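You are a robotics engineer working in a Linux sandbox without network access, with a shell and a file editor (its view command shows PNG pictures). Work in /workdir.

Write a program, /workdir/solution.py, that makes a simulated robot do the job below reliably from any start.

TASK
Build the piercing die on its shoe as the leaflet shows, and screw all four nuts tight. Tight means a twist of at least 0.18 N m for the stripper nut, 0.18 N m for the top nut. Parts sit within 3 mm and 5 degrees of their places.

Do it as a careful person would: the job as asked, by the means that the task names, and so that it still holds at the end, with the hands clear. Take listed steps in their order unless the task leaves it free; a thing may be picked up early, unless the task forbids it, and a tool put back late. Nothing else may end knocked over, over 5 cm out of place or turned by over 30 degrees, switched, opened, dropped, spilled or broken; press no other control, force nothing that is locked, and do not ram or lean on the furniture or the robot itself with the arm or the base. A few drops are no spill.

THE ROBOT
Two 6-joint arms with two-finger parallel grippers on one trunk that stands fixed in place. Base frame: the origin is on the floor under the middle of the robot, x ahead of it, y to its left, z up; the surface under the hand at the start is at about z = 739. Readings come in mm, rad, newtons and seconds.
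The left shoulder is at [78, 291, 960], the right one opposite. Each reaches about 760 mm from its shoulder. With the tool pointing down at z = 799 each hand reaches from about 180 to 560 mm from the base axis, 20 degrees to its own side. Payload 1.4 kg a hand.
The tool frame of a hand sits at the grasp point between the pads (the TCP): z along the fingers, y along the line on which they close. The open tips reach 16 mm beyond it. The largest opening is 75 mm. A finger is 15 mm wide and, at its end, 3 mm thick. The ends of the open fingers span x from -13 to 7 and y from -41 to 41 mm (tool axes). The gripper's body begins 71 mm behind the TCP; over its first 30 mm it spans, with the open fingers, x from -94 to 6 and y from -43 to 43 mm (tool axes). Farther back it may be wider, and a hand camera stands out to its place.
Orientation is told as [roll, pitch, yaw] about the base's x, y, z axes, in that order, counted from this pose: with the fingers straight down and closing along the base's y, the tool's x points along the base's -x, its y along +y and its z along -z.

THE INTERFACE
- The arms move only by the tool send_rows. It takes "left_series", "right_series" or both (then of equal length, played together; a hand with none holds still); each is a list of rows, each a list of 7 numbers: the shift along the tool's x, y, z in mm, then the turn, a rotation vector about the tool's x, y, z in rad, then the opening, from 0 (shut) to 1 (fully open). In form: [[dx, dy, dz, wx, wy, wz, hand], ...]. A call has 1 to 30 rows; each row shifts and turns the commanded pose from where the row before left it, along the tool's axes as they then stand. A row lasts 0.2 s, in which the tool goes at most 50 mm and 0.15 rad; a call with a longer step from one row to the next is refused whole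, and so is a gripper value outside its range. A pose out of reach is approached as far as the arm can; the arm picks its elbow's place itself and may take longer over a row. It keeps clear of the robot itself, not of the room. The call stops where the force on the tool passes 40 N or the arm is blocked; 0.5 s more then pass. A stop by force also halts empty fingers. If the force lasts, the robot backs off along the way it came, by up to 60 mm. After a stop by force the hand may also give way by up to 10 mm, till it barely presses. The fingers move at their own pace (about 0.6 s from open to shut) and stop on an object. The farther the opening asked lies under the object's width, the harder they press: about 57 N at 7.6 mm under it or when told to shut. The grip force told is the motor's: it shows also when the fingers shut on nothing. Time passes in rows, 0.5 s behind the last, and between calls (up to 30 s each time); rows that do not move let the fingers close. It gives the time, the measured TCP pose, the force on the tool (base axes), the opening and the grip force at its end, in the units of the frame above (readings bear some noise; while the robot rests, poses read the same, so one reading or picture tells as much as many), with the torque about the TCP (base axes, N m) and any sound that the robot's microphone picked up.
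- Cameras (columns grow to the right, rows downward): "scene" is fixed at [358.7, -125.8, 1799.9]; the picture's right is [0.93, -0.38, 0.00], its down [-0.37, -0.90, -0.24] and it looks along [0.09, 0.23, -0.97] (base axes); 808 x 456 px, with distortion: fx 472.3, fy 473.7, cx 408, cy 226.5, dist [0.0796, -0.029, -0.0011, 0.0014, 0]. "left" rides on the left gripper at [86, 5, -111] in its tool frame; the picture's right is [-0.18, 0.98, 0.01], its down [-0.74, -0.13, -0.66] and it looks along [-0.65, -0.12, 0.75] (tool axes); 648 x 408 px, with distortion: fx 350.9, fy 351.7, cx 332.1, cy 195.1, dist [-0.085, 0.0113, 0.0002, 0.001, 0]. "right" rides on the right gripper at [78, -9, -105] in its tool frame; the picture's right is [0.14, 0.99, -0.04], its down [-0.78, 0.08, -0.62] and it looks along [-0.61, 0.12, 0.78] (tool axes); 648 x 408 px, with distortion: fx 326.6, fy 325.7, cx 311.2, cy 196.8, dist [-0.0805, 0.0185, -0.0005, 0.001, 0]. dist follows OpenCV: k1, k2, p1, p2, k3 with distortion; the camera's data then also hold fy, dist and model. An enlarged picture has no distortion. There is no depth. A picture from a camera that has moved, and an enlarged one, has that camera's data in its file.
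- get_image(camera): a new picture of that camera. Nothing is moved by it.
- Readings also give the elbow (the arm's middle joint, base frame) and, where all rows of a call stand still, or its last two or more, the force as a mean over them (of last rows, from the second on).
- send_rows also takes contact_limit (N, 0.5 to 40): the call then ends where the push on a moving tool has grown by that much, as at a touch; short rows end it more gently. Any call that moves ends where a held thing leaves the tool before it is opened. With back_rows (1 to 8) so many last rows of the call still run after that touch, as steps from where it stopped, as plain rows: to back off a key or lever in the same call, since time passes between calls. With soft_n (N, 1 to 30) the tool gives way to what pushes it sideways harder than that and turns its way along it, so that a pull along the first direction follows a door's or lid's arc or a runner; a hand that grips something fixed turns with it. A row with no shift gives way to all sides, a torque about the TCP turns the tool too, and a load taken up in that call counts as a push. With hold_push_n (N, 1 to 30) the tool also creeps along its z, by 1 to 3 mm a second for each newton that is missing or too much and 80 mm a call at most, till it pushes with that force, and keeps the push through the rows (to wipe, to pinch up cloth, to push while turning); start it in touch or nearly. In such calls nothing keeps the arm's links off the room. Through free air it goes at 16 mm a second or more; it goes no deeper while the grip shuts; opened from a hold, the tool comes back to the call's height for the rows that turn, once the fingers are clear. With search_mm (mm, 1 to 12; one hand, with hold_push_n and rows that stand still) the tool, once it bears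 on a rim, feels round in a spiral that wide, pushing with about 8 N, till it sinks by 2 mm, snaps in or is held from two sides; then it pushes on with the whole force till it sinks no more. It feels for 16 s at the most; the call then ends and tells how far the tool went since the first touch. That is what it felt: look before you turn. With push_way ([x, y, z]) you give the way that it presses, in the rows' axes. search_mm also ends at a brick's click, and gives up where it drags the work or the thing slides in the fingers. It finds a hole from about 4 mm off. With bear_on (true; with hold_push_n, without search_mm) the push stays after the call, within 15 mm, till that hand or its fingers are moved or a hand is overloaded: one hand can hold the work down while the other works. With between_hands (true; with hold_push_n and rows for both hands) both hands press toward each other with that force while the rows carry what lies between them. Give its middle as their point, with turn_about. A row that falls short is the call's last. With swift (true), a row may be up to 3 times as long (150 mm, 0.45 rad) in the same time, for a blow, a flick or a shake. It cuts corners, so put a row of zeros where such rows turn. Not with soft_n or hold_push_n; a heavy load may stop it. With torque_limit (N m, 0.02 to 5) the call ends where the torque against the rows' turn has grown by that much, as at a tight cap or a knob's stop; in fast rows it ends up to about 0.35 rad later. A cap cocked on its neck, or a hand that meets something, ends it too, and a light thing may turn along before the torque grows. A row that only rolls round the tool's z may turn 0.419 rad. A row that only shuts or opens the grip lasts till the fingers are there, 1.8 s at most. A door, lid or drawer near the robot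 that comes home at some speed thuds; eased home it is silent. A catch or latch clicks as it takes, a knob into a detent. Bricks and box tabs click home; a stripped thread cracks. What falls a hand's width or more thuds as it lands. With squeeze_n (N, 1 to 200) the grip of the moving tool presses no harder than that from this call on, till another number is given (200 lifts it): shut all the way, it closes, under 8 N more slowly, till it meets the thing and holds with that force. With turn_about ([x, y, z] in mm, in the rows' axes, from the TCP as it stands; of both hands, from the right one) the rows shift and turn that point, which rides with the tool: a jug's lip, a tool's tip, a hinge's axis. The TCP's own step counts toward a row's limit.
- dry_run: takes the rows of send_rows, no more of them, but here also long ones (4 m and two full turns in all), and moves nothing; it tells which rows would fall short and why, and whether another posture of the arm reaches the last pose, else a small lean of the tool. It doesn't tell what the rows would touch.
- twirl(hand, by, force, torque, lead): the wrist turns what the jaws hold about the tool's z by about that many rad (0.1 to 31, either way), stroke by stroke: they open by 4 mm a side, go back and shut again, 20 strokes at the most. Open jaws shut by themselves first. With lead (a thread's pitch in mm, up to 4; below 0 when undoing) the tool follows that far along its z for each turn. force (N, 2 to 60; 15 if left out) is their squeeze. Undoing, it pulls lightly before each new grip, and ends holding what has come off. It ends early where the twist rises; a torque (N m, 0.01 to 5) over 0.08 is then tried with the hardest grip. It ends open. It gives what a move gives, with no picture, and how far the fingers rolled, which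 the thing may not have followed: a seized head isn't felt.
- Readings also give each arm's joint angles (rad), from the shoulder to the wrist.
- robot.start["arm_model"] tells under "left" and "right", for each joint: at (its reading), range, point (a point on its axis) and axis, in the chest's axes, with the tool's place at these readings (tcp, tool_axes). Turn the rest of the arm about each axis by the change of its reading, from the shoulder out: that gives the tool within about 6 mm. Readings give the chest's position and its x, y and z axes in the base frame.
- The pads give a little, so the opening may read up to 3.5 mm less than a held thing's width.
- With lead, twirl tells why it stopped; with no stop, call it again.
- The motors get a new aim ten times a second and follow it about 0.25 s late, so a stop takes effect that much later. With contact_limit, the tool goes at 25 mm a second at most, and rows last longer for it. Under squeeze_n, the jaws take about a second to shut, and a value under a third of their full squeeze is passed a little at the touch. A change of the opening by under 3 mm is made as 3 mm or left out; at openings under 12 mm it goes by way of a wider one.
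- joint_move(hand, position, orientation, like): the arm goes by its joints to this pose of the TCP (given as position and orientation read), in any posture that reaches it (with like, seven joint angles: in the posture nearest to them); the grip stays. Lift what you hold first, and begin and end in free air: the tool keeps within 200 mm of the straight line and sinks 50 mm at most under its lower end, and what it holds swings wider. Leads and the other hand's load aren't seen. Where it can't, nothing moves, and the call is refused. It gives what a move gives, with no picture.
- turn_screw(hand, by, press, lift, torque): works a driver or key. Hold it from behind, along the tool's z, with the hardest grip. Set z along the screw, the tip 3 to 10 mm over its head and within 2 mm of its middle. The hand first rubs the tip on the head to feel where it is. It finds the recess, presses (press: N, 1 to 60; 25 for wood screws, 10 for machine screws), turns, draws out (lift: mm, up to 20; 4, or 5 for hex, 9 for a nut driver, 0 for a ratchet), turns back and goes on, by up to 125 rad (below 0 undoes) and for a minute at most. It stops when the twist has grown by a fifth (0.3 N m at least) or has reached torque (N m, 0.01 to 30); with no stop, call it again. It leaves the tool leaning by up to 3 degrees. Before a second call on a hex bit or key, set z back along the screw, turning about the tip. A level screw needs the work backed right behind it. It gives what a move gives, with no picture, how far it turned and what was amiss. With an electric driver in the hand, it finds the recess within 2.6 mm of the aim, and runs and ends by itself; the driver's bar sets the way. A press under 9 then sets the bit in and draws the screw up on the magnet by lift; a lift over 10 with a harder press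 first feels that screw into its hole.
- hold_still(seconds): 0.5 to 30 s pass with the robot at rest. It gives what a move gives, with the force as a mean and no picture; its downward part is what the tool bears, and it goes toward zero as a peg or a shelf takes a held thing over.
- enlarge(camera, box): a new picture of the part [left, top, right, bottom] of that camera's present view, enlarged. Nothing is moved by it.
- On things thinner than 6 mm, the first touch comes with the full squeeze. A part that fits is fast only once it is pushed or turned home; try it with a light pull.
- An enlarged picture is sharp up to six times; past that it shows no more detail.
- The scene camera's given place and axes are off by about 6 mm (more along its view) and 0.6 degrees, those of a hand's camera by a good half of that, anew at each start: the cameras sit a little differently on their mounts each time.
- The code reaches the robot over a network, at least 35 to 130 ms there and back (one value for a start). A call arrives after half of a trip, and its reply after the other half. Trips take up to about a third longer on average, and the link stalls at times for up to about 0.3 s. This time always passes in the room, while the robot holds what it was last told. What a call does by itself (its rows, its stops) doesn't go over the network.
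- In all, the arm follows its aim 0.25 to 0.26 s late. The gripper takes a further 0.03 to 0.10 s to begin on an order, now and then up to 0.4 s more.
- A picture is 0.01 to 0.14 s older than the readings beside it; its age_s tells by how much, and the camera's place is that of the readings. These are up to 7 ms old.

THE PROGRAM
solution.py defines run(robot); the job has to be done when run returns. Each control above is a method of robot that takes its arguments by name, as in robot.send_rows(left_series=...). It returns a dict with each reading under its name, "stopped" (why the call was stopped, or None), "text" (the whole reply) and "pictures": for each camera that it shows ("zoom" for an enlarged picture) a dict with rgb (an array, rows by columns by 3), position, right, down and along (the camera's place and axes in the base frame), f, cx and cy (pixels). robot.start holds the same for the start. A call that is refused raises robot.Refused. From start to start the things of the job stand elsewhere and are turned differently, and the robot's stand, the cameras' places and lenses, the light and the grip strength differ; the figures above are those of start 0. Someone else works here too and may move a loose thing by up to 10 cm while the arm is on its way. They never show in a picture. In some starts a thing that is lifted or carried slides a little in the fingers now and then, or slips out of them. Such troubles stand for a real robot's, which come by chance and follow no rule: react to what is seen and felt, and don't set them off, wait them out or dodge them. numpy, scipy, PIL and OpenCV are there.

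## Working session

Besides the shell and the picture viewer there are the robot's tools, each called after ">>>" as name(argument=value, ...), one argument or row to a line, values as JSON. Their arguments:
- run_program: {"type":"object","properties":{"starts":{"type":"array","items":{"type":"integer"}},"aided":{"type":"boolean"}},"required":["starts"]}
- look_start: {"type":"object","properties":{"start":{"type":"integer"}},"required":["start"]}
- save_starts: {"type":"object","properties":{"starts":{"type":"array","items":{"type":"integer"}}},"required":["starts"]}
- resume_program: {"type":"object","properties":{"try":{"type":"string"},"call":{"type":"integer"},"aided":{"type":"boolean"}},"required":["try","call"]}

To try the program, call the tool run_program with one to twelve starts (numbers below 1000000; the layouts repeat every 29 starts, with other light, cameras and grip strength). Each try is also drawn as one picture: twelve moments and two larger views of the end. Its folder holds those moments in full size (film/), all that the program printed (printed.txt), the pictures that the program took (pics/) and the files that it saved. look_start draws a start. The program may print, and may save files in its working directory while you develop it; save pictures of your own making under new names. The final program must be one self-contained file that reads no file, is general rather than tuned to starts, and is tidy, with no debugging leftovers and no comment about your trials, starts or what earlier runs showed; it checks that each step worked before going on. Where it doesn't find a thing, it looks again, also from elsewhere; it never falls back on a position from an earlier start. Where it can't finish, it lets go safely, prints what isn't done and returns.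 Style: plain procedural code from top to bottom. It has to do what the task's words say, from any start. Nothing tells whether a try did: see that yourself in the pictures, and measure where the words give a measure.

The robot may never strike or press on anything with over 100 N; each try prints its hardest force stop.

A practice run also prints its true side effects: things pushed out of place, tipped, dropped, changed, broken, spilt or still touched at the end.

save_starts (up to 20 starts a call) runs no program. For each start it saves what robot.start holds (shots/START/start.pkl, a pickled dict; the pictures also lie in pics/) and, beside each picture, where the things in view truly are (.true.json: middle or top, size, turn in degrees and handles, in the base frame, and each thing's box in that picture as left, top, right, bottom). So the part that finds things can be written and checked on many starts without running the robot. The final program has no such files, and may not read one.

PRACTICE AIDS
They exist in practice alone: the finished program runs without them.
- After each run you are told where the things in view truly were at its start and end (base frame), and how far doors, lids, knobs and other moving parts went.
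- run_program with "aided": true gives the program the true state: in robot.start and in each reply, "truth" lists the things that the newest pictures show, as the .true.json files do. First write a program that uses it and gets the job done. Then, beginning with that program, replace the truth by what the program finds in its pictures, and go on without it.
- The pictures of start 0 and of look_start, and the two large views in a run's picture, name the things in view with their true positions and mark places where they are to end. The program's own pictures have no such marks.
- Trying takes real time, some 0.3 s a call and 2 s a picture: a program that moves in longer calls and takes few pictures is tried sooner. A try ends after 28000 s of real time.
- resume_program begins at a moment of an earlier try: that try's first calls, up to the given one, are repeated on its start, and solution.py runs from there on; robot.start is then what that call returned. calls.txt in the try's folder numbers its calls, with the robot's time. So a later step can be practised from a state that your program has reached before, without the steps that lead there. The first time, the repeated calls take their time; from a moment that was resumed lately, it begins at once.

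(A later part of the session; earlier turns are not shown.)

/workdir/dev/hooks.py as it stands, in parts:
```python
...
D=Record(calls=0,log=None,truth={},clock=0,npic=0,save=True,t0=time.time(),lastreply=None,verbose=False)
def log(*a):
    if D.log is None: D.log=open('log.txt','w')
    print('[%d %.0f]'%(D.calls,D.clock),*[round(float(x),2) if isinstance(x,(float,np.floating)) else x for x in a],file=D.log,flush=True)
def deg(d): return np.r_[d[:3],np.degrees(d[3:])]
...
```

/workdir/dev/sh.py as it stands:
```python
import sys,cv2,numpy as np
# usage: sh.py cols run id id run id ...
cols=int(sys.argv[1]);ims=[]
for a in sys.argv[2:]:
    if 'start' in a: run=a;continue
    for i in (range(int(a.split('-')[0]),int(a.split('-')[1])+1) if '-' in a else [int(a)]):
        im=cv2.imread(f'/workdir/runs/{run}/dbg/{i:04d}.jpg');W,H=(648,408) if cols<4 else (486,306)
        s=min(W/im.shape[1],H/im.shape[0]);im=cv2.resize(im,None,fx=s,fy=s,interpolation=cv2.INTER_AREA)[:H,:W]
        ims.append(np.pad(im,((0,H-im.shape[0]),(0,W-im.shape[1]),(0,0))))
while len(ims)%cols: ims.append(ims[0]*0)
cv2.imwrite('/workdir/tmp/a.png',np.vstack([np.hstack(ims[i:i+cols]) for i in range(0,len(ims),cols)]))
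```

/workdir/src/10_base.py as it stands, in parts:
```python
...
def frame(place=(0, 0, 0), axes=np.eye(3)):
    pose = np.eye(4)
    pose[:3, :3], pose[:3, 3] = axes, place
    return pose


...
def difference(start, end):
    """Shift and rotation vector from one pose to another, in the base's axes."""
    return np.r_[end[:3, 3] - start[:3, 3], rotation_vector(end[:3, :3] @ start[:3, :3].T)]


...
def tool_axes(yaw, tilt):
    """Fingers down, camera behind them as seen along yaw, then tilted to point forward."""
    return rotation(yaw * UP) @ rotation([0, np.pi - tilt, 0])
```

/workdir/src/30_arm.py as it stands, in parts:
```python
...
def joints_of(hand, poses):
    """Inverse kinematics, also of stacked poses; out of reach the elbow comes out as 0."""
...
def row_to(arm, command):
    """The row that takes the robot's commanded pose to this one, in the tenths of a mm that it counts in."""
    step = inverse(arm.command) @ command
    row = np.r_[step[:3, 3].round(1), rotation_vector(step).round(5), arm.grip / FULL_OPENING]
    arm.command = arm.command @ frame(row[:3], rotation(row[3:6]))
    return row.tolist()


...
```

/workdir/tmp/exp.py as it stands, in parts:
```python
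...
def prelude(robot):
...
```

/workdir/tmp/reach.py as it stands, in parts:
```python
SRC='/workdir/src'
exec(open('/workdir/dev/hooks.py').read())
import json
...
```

```bash
cd /workdir; for d in runs/030_*; do echo == $d; grep -E "CAL|GRASP|RESULT|MISSING|Error|Unfin|Timeout|end cpu|  !" $d/log.txt | cut -c1-200; done
```

```text
== runs/030_start0
[94 108] CAL 16 1.0 1.0 [ 3.91 -5.61 -4.89  0.    0.   -0.92] 26 [array([-0.34, -0.23,  0.99, -1.95,  0.22,  2.04]), array([-0.07,  0.29,  0.73, -0.31, -1.99,  0.66])]
[94 108] GRASP guide pillar left 1.9 35 13.82
[124 139] RESULT guide pillar [-67.89  -0.54   6.13] 1.27 [([534.0, 143.0, 789.0], [743.0, 835.0], 0, -35.0)] [([528.0, 78.0, 763.0], [739.0, 787.0], 0, -95.0)] wall 157
[124 139] GRASP guide pillar left 2.03 35 13.82
[153 168] RESULT guide pillar [64.92 -0.5   6.  ] 1.47 [([522.0, 12.0, 789.0], [743.0, 835.0], 0, 6.0)] [([528.0, 78.0, 763.0], [739.0, 787.0], 0, -95.0)] wall 199
[153 168] GRASP die spring left 1.06 15 24.63
[187 205] RESULT die spring [-66.67   0.55  19.19] 0.71 [([534.0, 144.0, 786.0], [761.0, 811.0], 0, -175.0)] [([528.0, 78.0, 763.0], [739.0, 787.0], 0, -95.0)] wall 261
[187 205] GRASP die spring left 1.61 25 24.63
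[229 251] RESULT die spring [65.68  0.4  19.48] 4.01 [([522.0, 13.0, 786.0], [761.0, 811.0], 0, 105.0)] [([528.0, 78.0, 763.0], [739.0, 787.0], 0, -95.0)] wall 351
[229 251] GRASP punch plate left 2.51 35 50.07
[264 286] RESULT punch plate [ 1.63 -0.45 71.9 ] 0.47 [([528.0, 77.0, 828.0], [811.0, 845.0], 0, 85.0)] [([528.0, 78.0, 763.0], [739.0, 787.0], 0, -95.0)] wall 446
[264 286] GRASP headed punch right 4.16 40 12.82
[307 336] RESULT headed punch [ 13.34  -1.53 -38.57] 1.59 [([530.0, 90.0, 804.0], [774.0, 833.0], 0, -74.0)] [([528.0, 78.0, 763.0], [739.0, 787.0], 0, -95.0)] wall 545
[307 336] GRASP headed punch right 4.24 40 12.82
    raise Unfinished('the %s does not go onto its place' % thing.kind)
<run_path>.Unfinished: the headed punch does not go onto its place
[516 537] end cpu 11.58 wall 1303.83
== runs/030_start1
[94 116] CAL 16 1.03 1.02 [-1.02 -4.95 -3.05  0.    0.   -1.4 ] 26 [array([-1.62, -0.58,  0.79, -1.06,  2.25, -0.54]), array([-0.66,  1.43, -1.67,  5.13, -1.59, -2.21])]
[94 116] GRASP die button left 1.67 0 20.35
[137 163] RESULT die button [-12.01   0.52  14.86] 1.34 [([480.0, 42.0, 771.0], [763.0, 779.0], 0, -138.0)] [([478.0, 29.0, 772.0], [748.0, 797.0], 0, -98.0)] wall 194
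[137 163] GRASP die button right 2.41 15 20.35
    raise Unfinished('the %s does not go onto its place' % thing.kind)
<run_path>.Unfinished: the die button does not go onto its place
[675 737] end cpu 14.86 wall 1319.15
== runs/030_start12
    raise Unfinished('the %s arm is held up on its way' % arm.hand)
<run_path>.Unfinished: the right arm is held up on its way
[42 52] end cpu 1.37 wall 49.89
== runs/030_start17
[94 115] CAL 16 1.01 1.01 [ 4.97 11.17 -9.33  0.    0.    0.21] 25 [array([ 0.93,  1.36, -0.05,  0.39,  1.16, -5.56]), array([ 1.51,  0.01,  2.98, -6.52, -0.48, -2.94])]
[94 115] GRASP strip guide left 3.58 30 16.11
[104 128]   ! send_rows stopped in row 9 (left hand): the held thing left the tool; the commanded pose is now the measured one {'stopped in row 9 (left hand)': 'the held thing left the tool; the comma
[104 128] MISSING strip guide [554.03  87.26 783.34] [([530.0, 125.0, 739.0], [733.0, 744.0], 0, -121.0), ([514.0, -260.0, 739.0], [733.0, 744.0], 0, 178.0)]
[106 130] GRASP strip guide left 3.58 30 16.11
[136 160] RESULT strip guide [36.22  0.04 22.13] 0.1 [([569.0, 28.0, 761.0], [755.0, 766.0], 0, -94.0)] [([566.0, -8.0, 757.0], [733.0, 782.0], 0, 86.0)] wall 182
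[136 160] GRASP strip guide right 3.63 30 16.11
[165 196] RESULT strip guide [-35.93   0.17  22.07] 0.17 [([563.0, -45.0, 761.0], [755.0, 766.0], 0, 86.0)] [([566.0, -8.0, 757.0], [733.0, 782.0], 0, 86.0)] wall 247
[165 196] GRASP stripper plate right 4.25 45 44.31
[218 252] RESULT stripper plate [ 0.56 -0.38 33.2 ] 0.23 [([566.0, -8.0, 770.0], [766.0, 775.0], 0, 86.0)] [([566.0, -8.0, 757.0], [733.0, 782.0], 0, 86.0)] wall 480
[218 252] GRASP stripper nut left 3.98 30 23.77
[229 269]   ! send_rows stopped in row 7 (left hand): the held thing left the tool; the commanded pose is now the measured one {'heard': 'thud', 'stopped in row 7 (left hand)': 'the held thing left th
[229 269] MISSING stripper nut [538.73 254.78 818.29] [([471.0, 306.0, 740.0], [733.0, 747.0], 180, 95.0)]
<run_path>.Unfinished: lying
[231 271] end cpu 5.55 wall 499.38
== runs/030_start19
[19 24]   ! send_rows None {'left hand out of reach, approached as far as the arm can': "row 6 (row 6: the arm would meet the robot's body; short by 14.0 mm and 0.087 rad)"}
[20 25]   ! send_rows None {'left hand out of reach, approached as far as the arm can': "row 1 (row 1: the arm would meet the robot's body; short by 5.0 mm and 0.017 rad)"}
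[21 26]   ! send_rows None {'left hand out of reach, approached as far as the arm can': "row 1 (row 1: the arm would meet the robot's body; short by 5.0 mm and 0.035 rad)"}
    raise Unfinished('the %s arm is held up on its way' % arm.hand)
<run_path>.Unfinished: the left arm is held up on its way
[21 26] end cpu 0.75 wall 26.93
== runs/030_start2
[94 115] CAL 16 1.07 1.06 [-1.5  -6.07 -7.12  0.    0.   -1.26] 26 [array([-0.25,  0.41,  0.89, -1.05, -0.57, -0.49]), array([-0.22,  0.37,  1.02,  0.32, -2.02, -0.5 ])]
[94 115] GRASP guide pillar left 1.9 35 14.71
[127 152] RESULT guide pillar [65.94  0.17  5.6 ] 1.52 [([490.0, -113.0, 792.0], [743.0, 841.0], 0, 116.0)] [([484.0, -43.0, 765.0], [739.0, 791.0], 0, -85.0)] wall 168
[127 152] GRASP guide pillar left 2.45 40 14.71
[160 186] RESULT guide pillar [-67.89   0.25   6.28] 1.14 [([478.0, 27.0, 792.0], [743.0, 841.0], 0, 67.0)] [([484.0, -43.0, 765.0], [739.0, 791.0], 0, -85.0)] wall 218
[160 186] GRASP die spring right 0.79 10 26.23
[197 233] RESULT die spring [65.96  0.31 19.57] 0.03 [([490.0, -113.0, 789.0], [763.0, 816.0], 0, 7.0)] [([484.0, -43.0, 765.0], [739.0, 791.0], 0, -85.0)] wall 287
[197 233] GRASP die spring right 1.37 20 26.23
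[242 283] RESULT die spring [-66.37   0.41  23.36] 1.72 [([479.0, 27.0, 789.0], [763.0, 816.0], 0, -5.0)] [([484.0, -43.0, 765.0], [739.0, 791.0], 0, -85.0)] wall 373
[242 283] GRASP punch plate right 4.24 35 6.29
[260 308] GRASP punch plate right 0.55 15 53.31
[298 344] RESULT punch plate [ 0.21  1.05 72.05] 0.32 [([485.0, -44.0, 834.0], [816.0, 852.0], 0, -86.0)] [([484.0, -43.0, 765.0], [739.0, 791.0], 0, -85.0)] wall 502
[298 344] GRASP headed punch right 2.18 15 13.65
[338 390] RESULT headed punch [ 12.44  -0.86 -35.86] 0.12 [([486.0, -56.0, 808.0], [776.0, 839.0], 0, 45.0)] [([484.0, -43.0, 765.0], [739.0, 791.0], 0, -85.0)] wall 611
[338 390] GRASP headed punch right 2.28 15 13.65
<run_path>.Timeout
[494 527] end cpu 11.53 wall 1502.56
== runs/030_start3
[94 115] CAL 16 1.04 1.04 [  9.76 -10.71 -16.65   0.     0.    -1.66] 26 [array([-0.02,  0.23,  3.91, -8.69, -2.48,  1.48]), array([-1.61,  1.5 ,  0.68, -0.97,  0.06,  3.1 ])]
[94 115] GRASP strip guide left 1.57 0 45.79
[104 128]   ! send_rows stopped in row 10 (left hand): the held thing left the tool; the commanded pose is now the measured one {'stopped in row 10 (left hand)': 'the held thing left the tool; the com
[104 128] MISSING strip guide [496.71 136.6  790.3 ] [([360.0, 68.0, 748.0], [742.0, 753.0], 0, -47.0), ([467.0, 213.0, 759.0], [753.0, 765.0], 0, 80.0)]
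[106 132] GRASP strip guide left 1.57 0 45.79
[136 164] RESULT strip guide [35.5   0.02 22.29] 2.13 [([493.0, 76.0, 771.0], [765.0, 776.0], 0, 86.0)] [([490.0, 39.0, 767.0], [742.0, 792.0], 0, 86.0)] wall 179
[136 164] GRASP strip guide left 2.92 20 45.79
[168 200] RESULT strip guide [-35.49  -0.23  22.7 ] 0.08 [([488.0, 1.0, 771.0], [765.0, 776.0], 0, -93.0)] [([490.0, 39.0, 767.0], [742.0, 792.0], 0, 86.0)] wall 240
[168 200] GRASP stripper plate right 1.82 25 45.79
[198 235] RESULT stripper plate [ 0.02 -0.55 33.26] 0.23 [([491.0, 39.0, 780.0], [776.0, 785.0], 0, -94.0)] [([490.0, 39.0, 767.0], [742.0, 792.0], 0, 86.0)] wall 317
[198 235] GRASP stripper nut left 1.54 10 24.56
[295 420] RESULT stripper nut [35.12  0.16 40.1 ] 0.32 [([492.0, 77.0, 792.0], [785.0, 799.0], 0, -175.0)] [([490.0, 39.0, 767.0], [742.0, 792.0], 0, 86.0)] wall 1072
    raise Unfinished('no %s can be reached' % kind)
<run_path>.Unfinished: no stripper nut can be reached
[295 420] end cpu 6.29 wall 1072.32
== runs/030_start5
[93 104] CAL 17 0.95 0.95 [-7.47  5.43 -5.22  0.    0.    0.58] 26 [array([ 0.36,  0.62,  0.68,  2.14,  0.4 , -2.66]), array([ 0.69,  0.92, -0.23,  1.86, -0.75,  1.98])]
[93 104] GRASP strip guide left 1.29 5 41.69
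[127 137] RESULT strip guide [35.71  0.09 22.53] 0.39 [([503.0, 84.0, 775.0], [770.0, 780.0], 0, -74.0)] [([493.0, 116.0, 772.0], [749.0, 794.0], 0, -74.0)] wall 159
[127 137] GRASP strip guide left 1.16 0 41.69
[161 169] RESULT strip guide [-36.17   0.39  22.04] 1.43 [([484.0, 149.0, 775.0], [770.0, 780.0], 0, 106.0)] [([493.0, 116.0, 772.0], [749.0, 794.0], 0, -74.0)] wall 242
[161 169] GRASP stripper plate right 2.62 10 41.69
[180 197] GRASP stripper plate left 0.81 20 41.69
[213 231] RESULT stripper plate [ 0.03  0.16 33.22] 0.14 [([493.0, 116.0, 784.0], [780.0, 788.0], 0, -74.0)] [([493.0, 116.0, 772.0], [749.0, 794.0], 0, -74.0)] wall 337
[213 231] GRASP stripper nut left 1.09 5 22.36
[329 432] RESULT stripper nut [35.46  0.51 40.9 ] 0.62 [([503.0, 84.0, 794.0], [787.0, 801.0], 0, -179.0)] [([493.0, 116.0, 772.0], [749.0, 794.0], 0, -74.0)] wall 1321
[329 432] end cpu 6.82 wall 1321.35
== runs/030_start8
[93 110] CAL 16 0.97 0.97 [-3.31  3.13 -6.51  0.    0.   -0.27] 26 [array([-0.58,  0.48,  0.52,  0.34,  2.29, -3.2 ]), array([ 0.39,  0.34,  0.72,  0.29, -0.95, -2.15])]
[93 110] GRASP guide pillar left 0.66 20 13.38
[95 113] MISSING guide pillar [590.21 370.55 749.49] [([592.0, 368.0, 801.0], [756.0, 845.0], 0, -112.0), ([616.0, 321.0, 801.0], [756.0, 845.0], 0, 174.0)]
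[97 114] GRASP guide pillar left 0.66 20 13.38
[99 116] MISSING guide pillar [590.21 370.55 749.49] [([592.0, 368.0, 801.0], [756.0, 845.0], 0, -112.0), ([616.0, 321.0, 801.0], [756.0, 845.0], 0, 174.0)]
[101 118] GRASP guide pillar left 0.66 20 13.38
[103 120] MISSING guide pillar [590.21 370.55 749.49] [([592.0, 368.0, 801.0], [756.0, 845.0], 0, -112.0), ([616.0, 321.0, 801.0], [756.0, 845.0], 0, 174.0)]
[105 121] GRASP guide pillar left 0.66 20 13.38
[107 123] MISSING guide pillar [590.21 370.55 749.49] [([592.0, 368.0, 801.0], [756.0, 845.0], 0, -112.0), ([616.0, 321.0, 801.0], [756.0, 845.0], 0, 174.0)]
[109 124] end cpu 3.14 wall 128.15
== runs/030_start9
[94 108] CAL 16 1.08 1.08 [  3.03 -11.29  -4.94   0.     0.    -1.35] 26 [array([-1.74, -0.21,  1.16, -3.38,  0.43,  2.71]), array([-2.01,  0.4 ,  1.11,  0.76, -0.01,  1.15])]
[94 108] GRASP die button right 1.55 0 21.32
[132 146] RESULT die button [12.44 -0.5  15.39] 0.57 [([416.0, 15.0, 758.0], [749.0, 767.0], 1, -118.0)] [([403.0, 14.0, 760.0], [734.0, 786.0], 0, 3.0)] wall 173
[132 146] GRASP die button left 7.05 45 21.32
[169 187] RESULT die button [-13.13   0.11  14.41] 1.32 [([390.0, 13.0, 758.0], [749.0, 767.0], 0, -155.0), ([416.0, 15.0, 758.0], [749.0, 767.0], 1, -118.0)] [([403.0, 14.0, 760.0], [734.0, 786.0], 0
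[169 187] GRASP strip guide left 1.2 5 47.37
[202 218] RESULT strip guide [36.2  -0.19 22.03] 0.22 [([442.0, 16.0, 764.0], [758.0, 770.0], 0, 3.0)] [([403.0, 14.0, 760.0], [734.0, 786.0], 0, 3.0)] wall 287
[202 218] GRASP strip guide left 1.99 0 47.37
[232 251] RESULT strip guide [-36.27   0.02  21.94] 0.21 [([365.0, 12.0, 764.0], [758.0, 770.0], 0, -177.0)] [([403.0, 14.0, 760.0], [734.0, 786.0], 0, 3.0)] wall 358
[232 251] GRASP stripper plate right 0.66 0 47.37
[245 267] MISSING shoe [404.52   2.27 730.08] [([403.0, 14.0, 760.0], [734.0, 786.0], 0, 3.0)]
<run_path>.Unfinished: die moved
[245 267] end cpu 5.96 wall 380.98
```

```bash
cd /workdir && grep -h "  !" runs/030_start17/log.txt | head -1; echo; grep -E "peck" runs/030_start1/log.txt | cut -c1-100 | awk 'NR%6==0' | head -30; sed -n '/^\[137/,/^\[175/p' runs/030_start1/log.txt | cut -c1-130 | tail -32
```

```text
[104 128]   ! send_rows stopped in row 9 (left hand): the held thing left the tool; the commanded pose is now the measured one {'stopped in row 9 (left hand)': 'the held thing left the tool; the commanded pose is now the measured one'}

[158 190]   peck 0 8.22 5.0 [-1.5 -0.4  7.5 -0.   0.1 -0.1] [-5. -3.  5.]
[216 251]   peck 6 8.22 7.05 [ 0.8  0.9  4.8  0.1 -0.2 -0. ] [1. 1. 7.]
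[336 380]   peck 12 8.22 7.09 [-0.3 -0.   7.5 -0.1 -0.1  0.1] [-1. -0.  8.]
[354 398]   peck 18 8.22 6.66 [ 0.5  0.2  7.3 -0.1 -0.3  0. ] [ 1.  1. 10.]
[372 415]   peck 24 8.22 6.38 [ 0.6  1.3  4.5 -0.1 -0.2  0.1] [2. 1. 9.]
[449 497]   peck 30 8.22 8.39 [ 0.9  1.7  5.1 -0.  -0.4  0.2] [2. 2. 9.]
[526 579]   peck 36 8.22 6.77 [ 0.5  0.6  7.2 -0.3  0.2  0.3] [2. 1. 9.]
[564 619]   peck 42 8.22 7.67 [ 1.2 -0.3  7.2 -0.2  0.1  0.1] [-4. -2.  8.]
[603 661]   peck 48 8.22 8.0 [ 1.3  2.   5.   0.1 -0.3 -0. ] [1. 1. 9.]
[660 722]   peck 54 8.22 8.22 [-0.9  0.3  6.2 -0.7  0.6  0.2] [ 1.  0. 11.]
[659 722]    fit [309] shoe share 0.64 269 d [ 0.13 -0.25 -0.06  0.09  0.85 -0.02]
[660 722]    fit [310] die button share 0.72 46 d [-0.44  0.16 -0.   -0.08 -0.05  0.  ]
[660 722]   peck 54 8.22 8.22 [-0.9  0.3  6.2 -0.7  0.6  0.2] [ 1.  0. 11.]
[662 724]    fit [311] shoe share 0.61 278 d [-0.23  0.43 -0.05  0.14  0.93  0.01]
[663 724]    fit [312] die button share 0.66 44 d [-0.01  0.33  0.4  -0.07  0.05  0.  ]
[663 724]   peck 55 8.22 7.83 [ 0.2  1.1  5.8 -0.3  0.1  0.3] [-3. -2.  8.]
[665 728]    fit [313] shoe share 0.61 277 d [-0.12  0.1  -0.16  0.17  0.91  0.04]
[666 728]    fit [314] die button share 0.69 44 d [-0.08  0.28  0.22 -0.19  0.07  0.  ]
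[666 728]   peck 56 8.22 8.65 [ 0.1  0.7  6.1 -0.3  0.   0.2] [ 1.  1. 12.]
[668 731]    fit [315] shoe share 0.62 282 d [ 0.51 -0.59  0.25  0.12  0.84 -0.04]
[669 731]    fit [316] die button share 0.71 44 d [-0.06  0.34  0.22 -0.17  0.11  0.  ]
[669 731]   peck 57 8.22 8.0 [ 1.2  1.3  5.9 -0.3  0.1  0.3] [-1. -1.  9.]
[671 734]    fit [317] shoe share 0.59 280 d [ 0.05 -0.2  -0.35  0.14  0.82 -0.05]
[672 734]    fit [318] die button share 0.72 44 d [-0.13  0.19 -0.09 -0.32  0.14  0.01]
[672 734]   peck 58 8.22 8.19 [ 0.4  0.5  6.4 -0.5  0.3  0.3] [-5. -4.  8.]
[674 737]    fit [319] shoe share 0.64 268 d [-0.19  0.53  0.07  0.19  0.85  0.05]
[675 737]    fit [320] die button share 0.71 44 d [ 0.1   0.37  0.28 -0.32  0.16  0.01]
[675 737]   peck 59 8.22 8.79 [-0.8 -0.8  6.  -0.6  0.3  0.2] [-3. -2. 10.]
[675 737] Traceback (most recent call last):
  File "<string>", line 73, in run
  File "solution.py", line 11, in run
    steps(which,1300)
    ~~~~~^^^^^^^^^^^^
  File "<string>", line 55, in steps
  File "/workdir/src/80_job.py", line 42, in fit_part
    insert(arm, base, seat, entry, step.push)
    ~~~~~~^^^^^^^^^^^^^^^^^^^^^^^^^^^^^^^^^^^
  File "/workdir/src/70_handle.py", line 215, in insert
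    raise Unfinished('the %s does not go onto its place' % thing.kind)
<run_path>.Unfinished: the die button does not go onto its place

[675 737] end cpu 14.86 wall 1319.15
```

```bash
cd /workdir && sed -n '/^\[137/,/^\[200/p' runs/030_start1/log.txt | grep -v "shoe share" | cut -c1-130 | sed -n '4,32p'; ls runs/030_start8/dbg | tail -1;  ls runs/030_start9/dbg | tail -1;  ls runs/030_start0/dbg | tail -1; ls runs/030_start2/dbg | tail -1; python3 dev/sh.py 3 030_start1 315 316 320 030_start8 33 030_start9 $(ls runs/030_start9/dbg | tail -1 | cut -c1-4) 030_start2 $(ls runs/030_start2/dbg | tail -1 | cut -c1-4)
```

```text
[137 163] GRASP die button right 2.41 15 20.35
[138 169]    travel miss [ 0.7  1.5  0.8 -0.  -0.1 -0.1]
[139 172]    travel miss [-2.7 -0.1 -0.2  0.2  0.3 -0.1]
[140 172]    fit [57] die button share 0.78 103 d [-4.29 -0.65 -3.7   0.    0.    0.  ]
[142 175]    steer 2 [ 0.9  0.5 -0.4  0.  -0.2 -0.2]
[143 175]    fit [58] die button share 0.7 103 d [0.3  1.35 0.31 0.   0.   0.  ]
[144 176]    steer 1 [ 0.7 -0.8  1.3 -0.1 -0.2  0. ]
[145 176]    fit [59] die button share 0.71 103 d [ 0.33 -0.29 -0.83  0.    0.    0.  ]
[146 178]    steer 1 [-0.5  0.9 -0.7 -0.1  0.3  0.1]
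[149 181]    fit [60] die button share 0.73 69 d [ 0.32  0.47  1.02  0.13  0.6  -0.  ]
[149 181] PICKED 19.2 [ 0.03 -0.01 -1.98] [-0.02 -0.05 -0.02] [-1.4  0.5 -1.4 -0.1  0.3  0. ] [([480.0, 42.0, 771.0], [763.0, 779.
[150 185]    travel miss [-0.  -0.4  3.1 -0.1 -0.1 -0.1]
[151 185]    fit [61] die button share 0.73 69 d [ 0.8   0.14  0.05 -0.08  0.37 -0.  ]
[155 188]    fit [64] die button share 0.7 60 d [-1.05  0.09 -0.33  0.23 -0.05 -0.  ]
[158 190]    fit [66] die button share 0.65 47 d [ 0.21 -0.3   0.05  0.34 -0.48 -0.01]
[158 190]   peck 0 8.22 5.0 [-1.5 -0.4  7.5 -0.   0.1 -0.1] [-5. -3.  5.]
[161 193]    fit [68] die button share 0.65 45 d [ 0.22 -0.23  0.16  0.29 -0.36 -0.  ]
[161 193]   peck 1 8.22 6.66 [ 0.3  1.1  5.6  0.2 -0.1  0.1] [-1. -1.  5.]
[164 195]    fit [70] die button share 0.64 46 d [ 0.43 -0.34  0.15  0.28 -0.32 -0.  ]
[167 198]    fit [72] die button share 0.63 45 d [ 0.16 -0.32  0.08  0.3  -0.38 -0.01]
[171 201]    fit [74] die button share 0.62 46 d [ 0.28  0.03  0.42  0.29 -0.19 -0.01]
[182 216]    fit [76] die button share 0.61 45 d [ 0.22 -0.27  0.11  0.41 -0.35 -0.01]
[185 220]    fit [78] die button share 0.67 45 d [ 0.35 -0.26  0.21  0.29 -0.35 -0.01]
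[185 220]   peck 2 8.22 6.66 [-0.   1.1  4.2  0.3 -0.  -0.1] [-1. -1.  8.]
[188 222]    fit [80] die button share 0.62 46 d [ 0.2  -0.17  0.27  0.28 -0.32 -0.01]
[191 224]    fit [82] die button share 0.65 46 d [ 0.22 -0.24  0.13  0.28 -0.34 -0.01]
[195 228]    fit [84] die button share 0.64 46 d [ 0.11 -0.14  0.2   0.27 -0.38 -0.01]
[204 239]    fit [86] die button share 0.63 46 d [ 0.38 -0.38  0.    0.33 -0.19 -0.01]
[207 243]    fit [88] die button share 0.64 47 d [ 0.5  -0.1   0.38  0.3  -0.18 -0.01]
0036.jpg
0104.jpg
0257.jpg
0238.jpg
```

View /workdir/tmp/a.png

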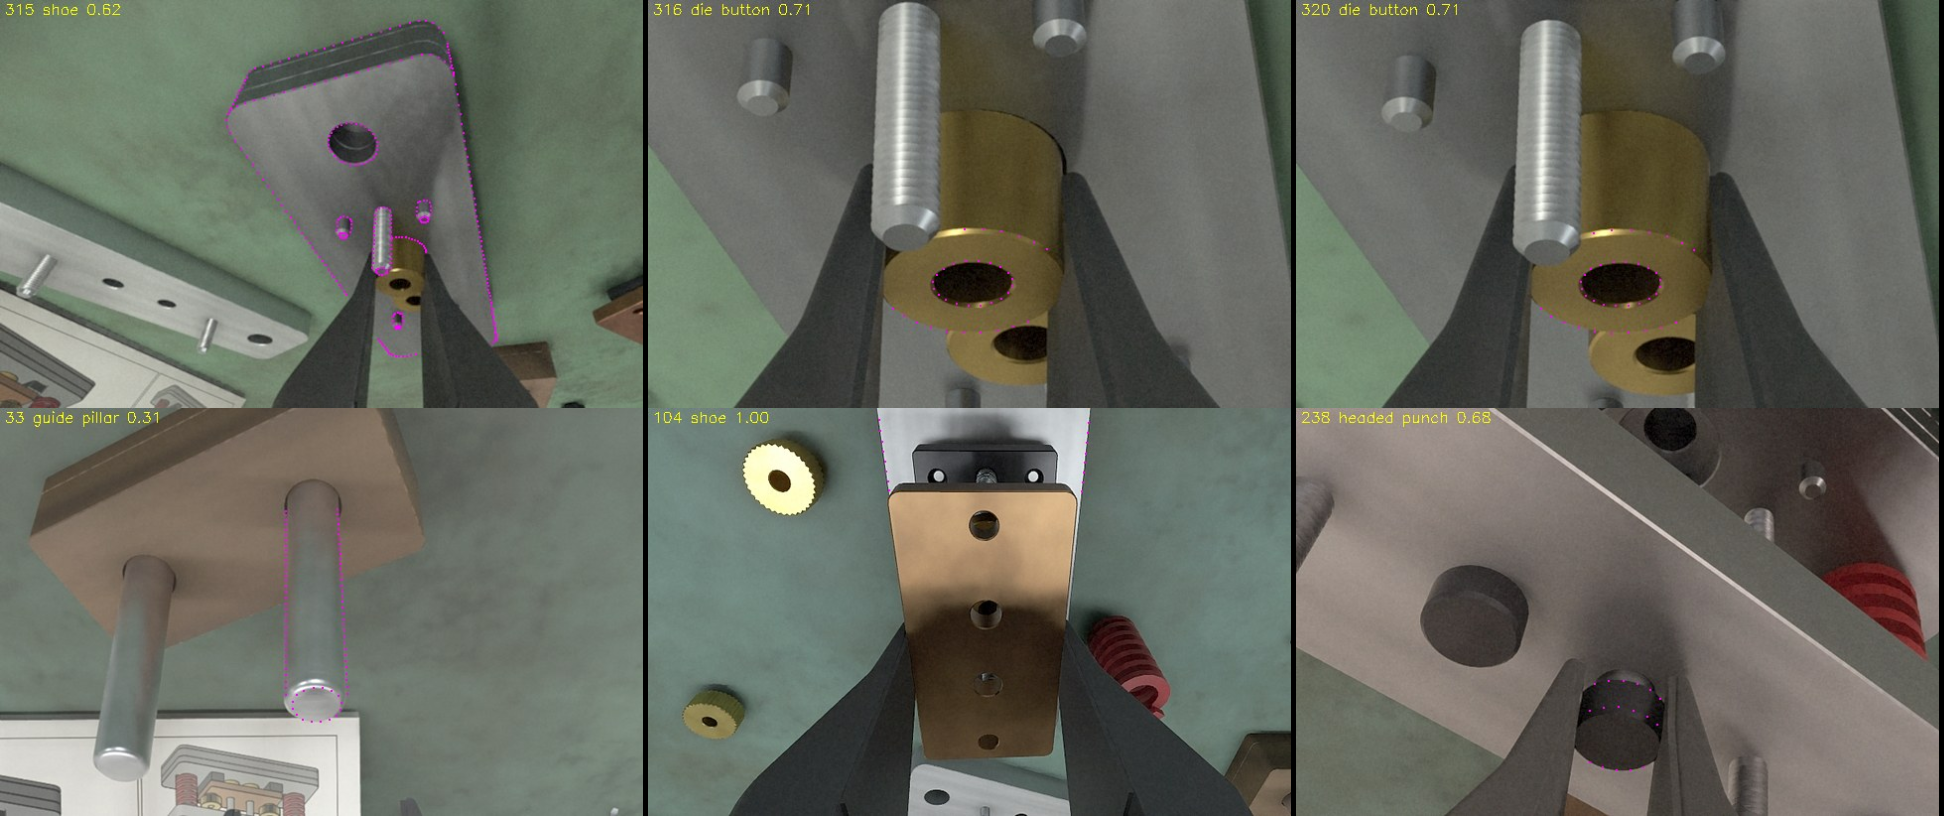

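```bash
cd /workdir && sed -n '/^\[307/,/^\[345/p' runs/030_start0/log.txt | cut -c1-120 | grep -v -E "steer|travel" | sed -n '4,30p'; sed -n '/^\[338/,/^\[400/p' runs/030_start2/log.txt | grep peck | cut -c1-100|head -5; grep -E "stroke|pull" runs/030_start3/log.txt | cut -c1-120; for s in 0 2 3 5 9 17; do echo $s $(awk '/GRASP/{printf "%s %d; ",n,c;n=$4$5;c=0} /peck/{c++} END{print n,c}' runs/030_start$s/log.txt); done
```

```text
[307 336] GRASP headed punch right 4.24 40 12.82
[309 339]    fit [128] headed punch share 0.66 82 d [-2.37  1.04 -1.51  0.    0.    0.  ]
[312 341]    fit [129] headed punch share 0.54 84 d [-1.54 -0.49 -0.3   0.    0.    0.  ]
[314 343]    fit [130] headed punch share 0.43 84 d [-1.2  -2.17  0.49  0.    0.    0.  ]
[322 352]    fit [131] headed punch share 0.54 95 d [ 1.4  -1.08  2.65 -1.33  0.53  0.02]
[322 352] PICKED 11.5 [ 0.13 -0.16 -2.13] [ 0.01 -0.03 -0.02] [ 2.7 -1.3  0.3  0.9  1.2 -0.8] [([530.0, 90.0, 804.0], [7
[324 355]    fit [132] headed punch share 0.56 102 d [ 0.26  0.38 -0.23  0.1  -0.12  0.  ]
[325 355]    fit [133] punch plate share 0.81 214 d [ 1.06 -1.92 -0.87  0.12 -0.   -0.41]
[327 357]    fit [134] punch plate share 0.79 199 d [-0.18  0.25 -0.79  0.08  0.08  0.09]
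[328 357]    fit [135] headed punch share 0.59 101 d [ 0.65  0.52  0.39  0.14 -0.2  -0.  ]
[330 359]    fit [136] punch plate share 0.79 223 d [-1.04  0.62 -0.69  0.16  0.07  0.18]
[331 359]    fit [137] headed punch share 0.81 98 d [ 0.08  0.17  0.41  0.49 -0.34  0.01]
[331 359]   peck 0 49.58 4.0 [ 6.3  0.8 50.6  0.7 -1.5 -0.9] [-1. -1.  3.]
[333 361]    fit [138] punch plate share 0.78 228 d [-0.95  1.11  0.01  0.16  0.2   0.2 ]
[334 361]    fit [139] headed punch share 0.61 92 d [-1.22  0.39  0.68  0.64  0.42  0.02]
[334 361]   peck 1 49.58 5.82 [ 4.3  0.8 50.2  1.3 -1.5 -1.4] [1. 0. 3.]
[336 364]    fit [140] punch plate share 0.79 228 d [-0.83  1.03 -0.03  0.18  0.19  0.18]
[337 364]    fit [141] headed punch share 0.49 97 d [-0.66  0.14  1.58  0.18 -0.01  0.  ]
[337 364]   peck 2 49.58 7.64 [ 0.9 -2.4 50.2  0.9 -0.8 -1.5] [1. 0. 4.]
[339 367]    fit [142] punch plate share 0.79 230 d [ 0.88 -1.12 -0.15  0.18  0.13 -0.08]
[340 367]    fit [143] headed punch share 0.32 91 d [-0.4   0.69  0.98  1.2   0.34 -0.  ]
[340 367]   peck 3 49.58 9.05 [-4.8 -1.3 48.6  1.6  0.5 -1.4] [ 0. -0.  3.]
[342 370]    fit [144] punch plate share 0.81 215 d [ 0.02 -0.01  0.16  0.1   0.03 -0.1 ]
[343 370]    fit [145] headed punch share 0.36 88 d [-1.5   1.13 -1.97  1.57  0.07 -0.01]
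[343 370]   peck 4 49.58 10.67 [-3.7  1.1 43.7  2.8  0.5 -1.4] [1. 0. 2.]
[345 373]    fit [146] punch plate share 0.82 224 d [ 0.44  0.09  0.66  0.11 -0.01  0.02]
[357 411]   peck 0 53.08 4.0 [ 0.  -2.  54.4 -0.  -0.5 -0.1] [3. 2. 6.]
[360 413]   peck 1 53.08 4.65 [ 0.9  0.  53.8 -0.  -0.3 -0.2] [1. 1. 1.]
[363 416]   peck 2 53.08 6.65 [-0.6  0.2 46.3 -0.1  0.1 -0.1] [5. 3. 0.]
[374 430]   peck 3 1.82 6.65 [-1.9 -0.9  1.4 -0.3  0.6  0.1] [-5. -3.  5.]
[377 433]   peck 4 1.82 7.51 [-1.8 -0.8  1.8 -0.5  0.7 -0.1] [ 0.  0. 10.]
[222 266]   pull 2.4 [   0.4   -0.5    5.4    0.6   -1.1 -137.6] -9.8 [0.08 0.04 0.02]
[233 288]   stroke [-2.1  0.1  0.6 -0.3  0.5  0.2] [-5.7  2.5 -0.8] [ 0.03 -0.08  0.04] 24.0
[239 302]   stroke [ 1.9 -0.6  0.5 -0.3 -0.6  0. ] [ 5.2 -2.8  2.6] [0.15 0.22 0.03] 24.0
[245 315]   stroke [ 1.9  0.1 -0.7 -0.1 -0.4  0.2] [ 0.2 -0.3  0. ] [-0.08 -0.02  0.04] 24.0
[250 328]   stroke [-0.9  0.2 -0.4  0.  -0.1  0. ] [-2.  -0.5 -0.3] [0.11 0.08 0.05] 24.0
[256 342]   stroke [ 2.8  1.   1.3  0.4 -1.   0.4] [ 0.8  0.4 -2.9] [-0.06 -0.02  0.06] 24.0
[262 356]   stroke [ 3.4 -1.1 -0.5 -0.3 -0.8 -0. ] [ 4.7 -2.7  0.2] [-0.11  0.03  0.04] 24.0
[268 370]   stroke [ 2.8 -0.1 -0.7  0.  -0.6  0.1] [ 1.3 -0.4  0.6] [-0.03  0.01  0.06] 23.7
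[273 383]   stroke [-1.  -0.3  0.6  0.1  0.   0.3] [-2.4  1.6 -0.6] [-0.1  -0.01  0.03] 23.7
[279 396]   stroke [ 3.  -0.4 -1.3 -0.2 -0.4  0.4] [-4.   2.3 -0.3] [-0.06 -0.05  0.06] 23.7
[285 410]   stroke [ 3.7 -0.7  0.5 -0.4 -1.1  1.7] [ 4.8 -2.3  1.5] [-0.02  0.06  0.32] 24.0
[291 418]   stroke [-0.7 -0.2  0.8 -0.2  0.1  2.3] [-0.4 -0.3 -3.9] [0.   0.04 0.4 ] 23.4
0 0; guidepillar 1; guidepillar 1; diespring 1; diespring 3; punchplate 1; headedpunch 3; headedpunch 60
2 0; guidepillar 1; guidepillar 1; diespring 2; diespring 4; punchplate 0; punchplate 2; headedpunch 3; headedpunch 46
3 0; stripguide 0; stripguide 1; stripguide 2; stripperplate 1; strippernut 1
5 0; stripguide 2; stripguide 2; stripperplate 0; stripperplate 1; strippernut 1
9 0; diebutton 3; diebutton 2; stripguide 2; stripguide 1; stripperplate 0
17 0; stripguide 0; stripguide 1; stripguide 1; stripperplate 8; strippernut 0
```

```bash
cd /workdir && sed -n '/^\[307/,/^\[323/p' runs/030_start0/log.txt | grep steer; python3 dev/sh.py 4 030_start0 128-131 137 139 143 145
```

```text
[311 341]    steer 2 [ 0.2  0.3  0.8 -0.1 -0.4  0.4]
[313 343]    steer 1 [-0.2 -1.1 -1.4  0.   0.2 -0.3]
[319 348]    steer 5 [ 2.2  1.8  4.6  0.1 -0.5  0.3]
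```

View /workdir/tmp/a.png

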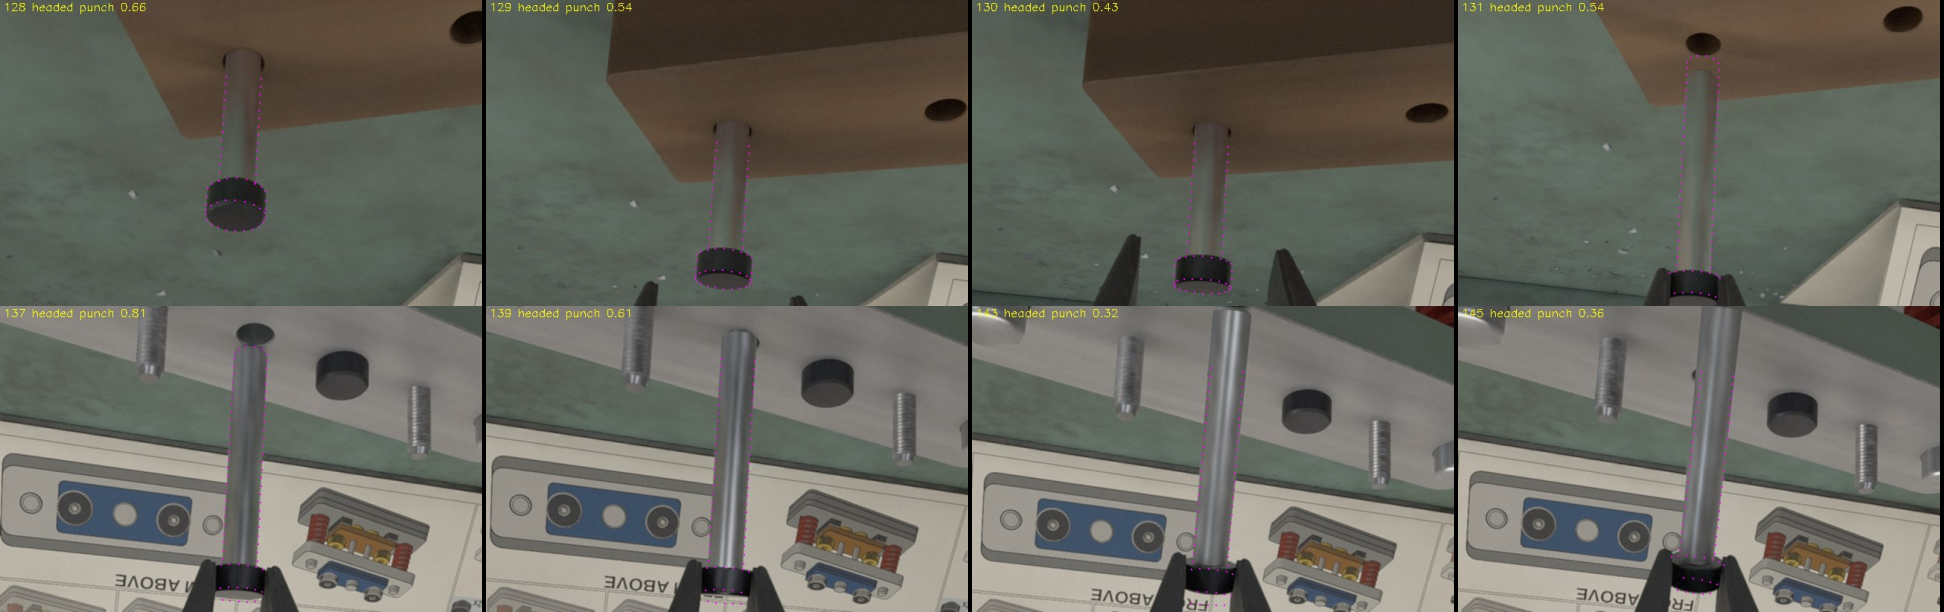

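```bash
cd /workdir && grep -v "^ *[A-Z~]" runs/030_start12/log.txt | grep -E "^\[" | tail -9 | cut -c1-150; tail -5 runs/030_start12/calls.txt | cut -c1-200; grep -E "^\[" runs/030_start19/log.txt | tail -9 | head -4| cut -c1-150; python3 -c "
import cv2,numpy as np
a=cv2.imread('runs/030_start19/film.png')[600:];b=cv2.imread('runs/030_start12/film.png')[600:]
cv2.imwrite('tmp/a.png',np.vstack([a,b]))"
```

```text
[28 32]    fit [12] shoe share 0.83 425 d [ 0.79  0.41 -0.67 -0.22 -0.19  0.01]
[29 35]    travel miss [-0.5  0.8 -1.1  0.3  0.3  0.4]
[30 35]    fit [13] shoe share 0.83 476 d [-0.8  -0.9   1.19 -0.08  0.23 -0.3 ]
[36 41] fingers left [14, 15, 16] 0.58 [-1.52 -0.03 -0.39] [0.04 0.04 0.12]
[37 45]    travel miss [-0.1  0.3 -0.8 -0.3  0.2 -0. ]
[38 48]    travel miss [-1.5  0.2  0.5  0.3  0.  -0.9]
[39 48]    fit [17] shoe share 0.73 472 d [16.59 23.7  14.41  3.14 -4.87  1.08]
[42 52] Traceback (most recent call last):
[42 52] end cpu 1.37 wall 49.89
38 47.5 s send_rows
39 47.6 s enlarge
40 49.8 s send_rows
41 50.9 s send_rows
42 52.1 s send_rows
[15 19]    travel miss [-0.1  0.1  0.8  0.2 -0.3 -0.2]
[16 19]    fit [6] shoe share 0.87 498 d [-0.58  1.1  -0.71  0.05  0.17  0.41]
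[17 22]    travel miss [ 0.   0.3 -0.3  0.   0.1 -0.1]
[18 22]    fit [7] shoe share 0.83 400 d [-0.91  0.64  1.14  0.03  0.24 -0.18]
```

View /workdir/tmp/a.png

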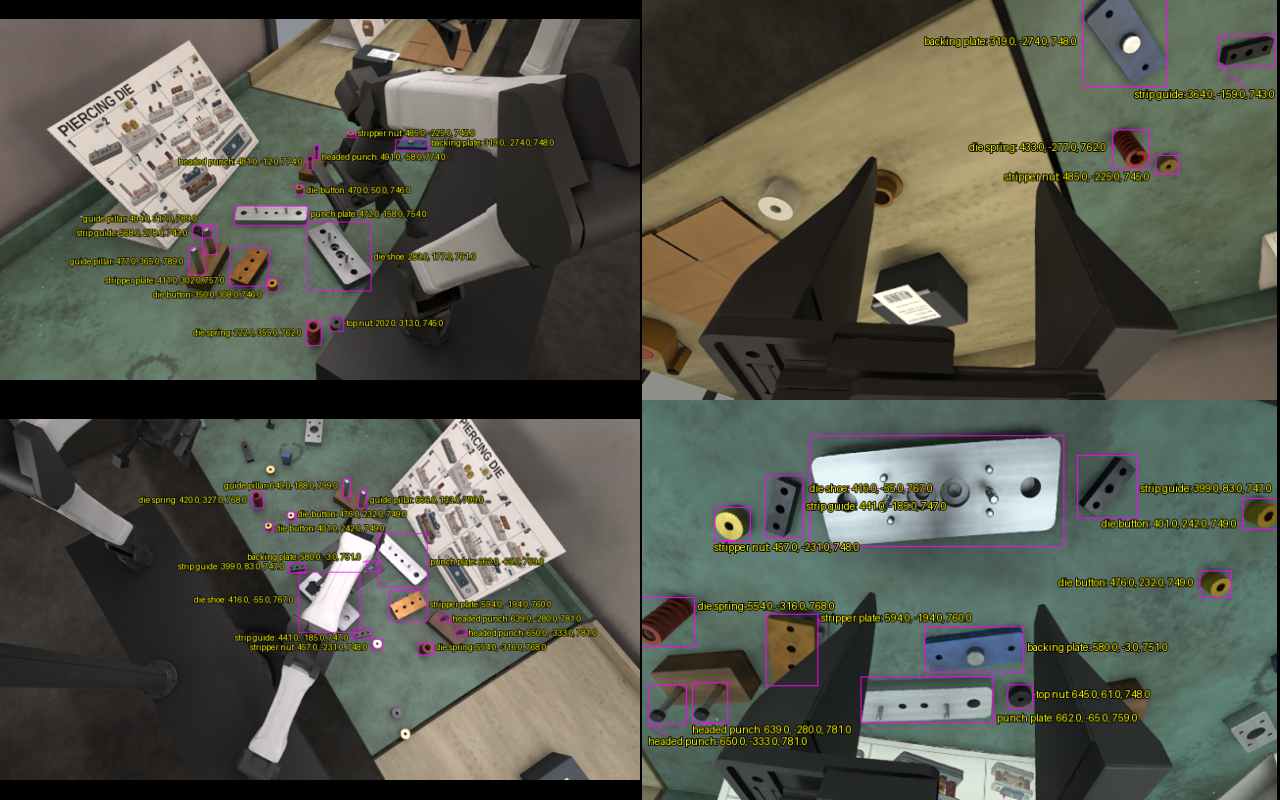

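```bash
cd /workdir && for s in 3 17; do grep -A3 PICKED runs/030_start$s/log.txt | grep "  fit" | grep -v shoe | cut -c1-110; done; sed -n '/^\[165/,/^\[218/p' runs/030_start17/log.txt | grep peck | cut -c1-100
cat > solution.py <<'E'
SRC='/workdir/src'
exec(open('/workdir/dev/hooks.py').read());exec(open('/workdir/tmp/exp.py').read())
@guarded
def run(robot):
    try: prelude(robot)
    except Unfinished: pass
    arm=arms['right'];log(deg(difference(arm.command,arm.reading)),joints_of('right',arm.command),joints_of('right',arm.reading),arm.offset,D.lastreply['text'][-300:])
    arm.command=arm.reading;arm.aim=arm.pose;arm.offset=np.zeros(6)
    for yaw,tilt,y,z in [(0,0,-150,760),(0,0,-150,790),(0,0,-150,820),(0,0,-150,850),(0,0,-150,900),(0,.5,-150,760),(0,0,0,900),(0,0,0,790),(1.57,0,-150,760),(1.57,0,-150,820),(1.57,0,-300,760),(-1.57,0,-300,760),(0,0,-300,760),(0,0,-300,860),(0,0,-300,940),(0,0,-450,780),(0,0,-520,780)]:
        cmd=arm.command;xs=np.arange(320,90,-10)
        rows=[row_to(arm,frame([x,y,z],tool_axes(yaw,tilt))) for x in xs];arm.command=cmd
        r=robot.r.dry_run(right_series=rows);log(yaw,tilt,y,z,r['text'][:170].replace('\n',' '))
E
```

```text
[118 147]    fit [41] strip guide share 0.83 117 d [-0.02 -0.31 -0.47  0.05 -0.1   0.04]
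[147 180]    fit [55] strip guide share 0.69 126 d [ 0.53 -0.28 -0.    0.65 -0.21 -0.1 ]
[181 220]    fit [71] stripper plate share 0.76 136 d [-0.09  0.4  -0.17 -0.02  0.01  0.01]
[211 254]    fit [85] stripper nut share 0.43 75 d [ 0.09 -0.1  -0.32  0.03  0.06 -0.  ]
[118 142]    fit [41] strip guide share 0.85 105 d [-0.84  0.43 -0.13 -0.16  0.23  0.13]
[148 180]    fit [55] strip guide share 0.84 101 d [ 0.28 -0.1   0.2   0.58  0.05  0.01]
[179 214]    fit [69] stripper plate share 0.83 135 d [ 0.31 -0.28 -0.11  0.   -0.12  0.12]
[186 219]   peck 0 15.41 5.0 [-1.2  3.8 16.1  0.6 -0.8  0.5] [-0. -1.  4.]
[189 221]   peck 1 15.41 7.0 [ 1.6 -4.9 15.7  0.7 -0.2  0.1] [-0. -1.  5.]
[192 224]   peck 2 15.41 8.76 [ 2.4 -4.8 15.6  0.   0.1 -0.2] [-6. -3.  7.]
[195 227]   peck 3 15.41 9.84 [ 2.7 -2.5 15.6 -0.1 -0.1 -0.1] [-3. -2.  7.]
[198 231]   peck 4 15.41 10.72 [ 0.8 -3.  15.5  0.1  0.1 -0.1] [-6. -3.  8.]
[201 234]   peck 5 15.41 11.43 [ 1.7 -2.1 15.3  0.  -0.3 -0.1] [-6. -3.  7.]
[204 237]   peck 6 15.41 12.29 [ 0.2 -2.2 15.3  0.2 -0.1 -0.2] [-3. -2.  8.]
[207 240]   peck 7 15.41 13.0 [-0.4  0.2  7.9 -0.2 -0.4  0.3] [1. 1. 1.]
```

>>> run_program(
  starts=[12],
  aided=true,
)

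```text
start 12: the program ran to its end; ended at 53 s after 59 calls; force stops 0; side effects: none; picture: runs/031_start12/film.png
truly, at the start (base frame, mm): die shoe middle [416.0, -55.0, 767.0], turned -80.0 degrees; stripper plate middle [594.0, -194.0, 760.0], turned -8.0 degrees; punch plate middle [662.0, -65.0, 759.0], turned -82.0 degrees; backing plate middle [580.0, -3.0, 751.0], turned 103.0 degrees; die button middle [401.0, 242.0, 749.0], turned 157.0 degrees; strip guide middle [399.0, 83.0, 747.0], turned 64.0 degrees; guide pillar middle [649.0, 188.0, 799.0], turned 138.0 degrees; die spring middle [420.0, 327.0, 768.0], turned 176.0 degrees; headed punch middle [639.0, -280.0, 781.0], turned -15.0 degrees; die button middle [476.0, 232.0, 749.0], turned -115.0 degrees; strip guide middle [441.0, -185.0, 747.0], turned 70.0 degrees; guide pillar middle [666.0, 133.0, 799.0], turned 145.0 degrees; die spring middle [554.0, -316.0, 768.0], turned -132.0 degrees; headed punch middle [650.0, -333.0, 781.0], turned -115.0 degrees; stripper nut middle [457.0, -231.0, 748.0], turned 144.0 degrees; top nut middle [645.0, 61.0, 748.0], turned 138.0 degrees
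truly, at the end (base frame, mm): die shoe middle [416.0, -55.0, 767.0], turned -80.0 degrees; stripper plate middle [594.0, -194.0, 760.0], turned -8.0 degrees; punch plate middle [662.0, -65.0, 759.0], turned -82.0 degrees; backing plate middle [580.0, -3.0, 751.0], turned 103.0 degrees; die button middle [401.0, 242.0, 749.0], turned 157.0 degrees; strip guide middle [399.0, 83.0, 747.0], turned 64.0 degrees; guide pillar middle [649.0, 188.0, 799.0], turned 138.0 degrees; die spring middle [420.0, 327.0, 768.0], turned 176.0 degrees; headed punch middle [639.0, -280.0, 781.0], turned -15.0 degrees; die button middle [476.0, 232.0, 749.0], turned -115.0 degrees; strip guide middle [441.0, -185.0, 747.0], turned 70.0 degrees; guide pillar middle [666.0, 133.0, 799.0], turned 145.0 degrees; die spring middle [554.0, -316.0, 768.0], turned -132.0 degrees; headed punch middle [650.0, -333.0, 781.0], turned -115.0 degrees; stripper nut middle [457.0, -231.0, 748.0], turned 144.0 degrees; top nut middle [645.0, 61.0, 748.0], turned 138.0 degrees
```

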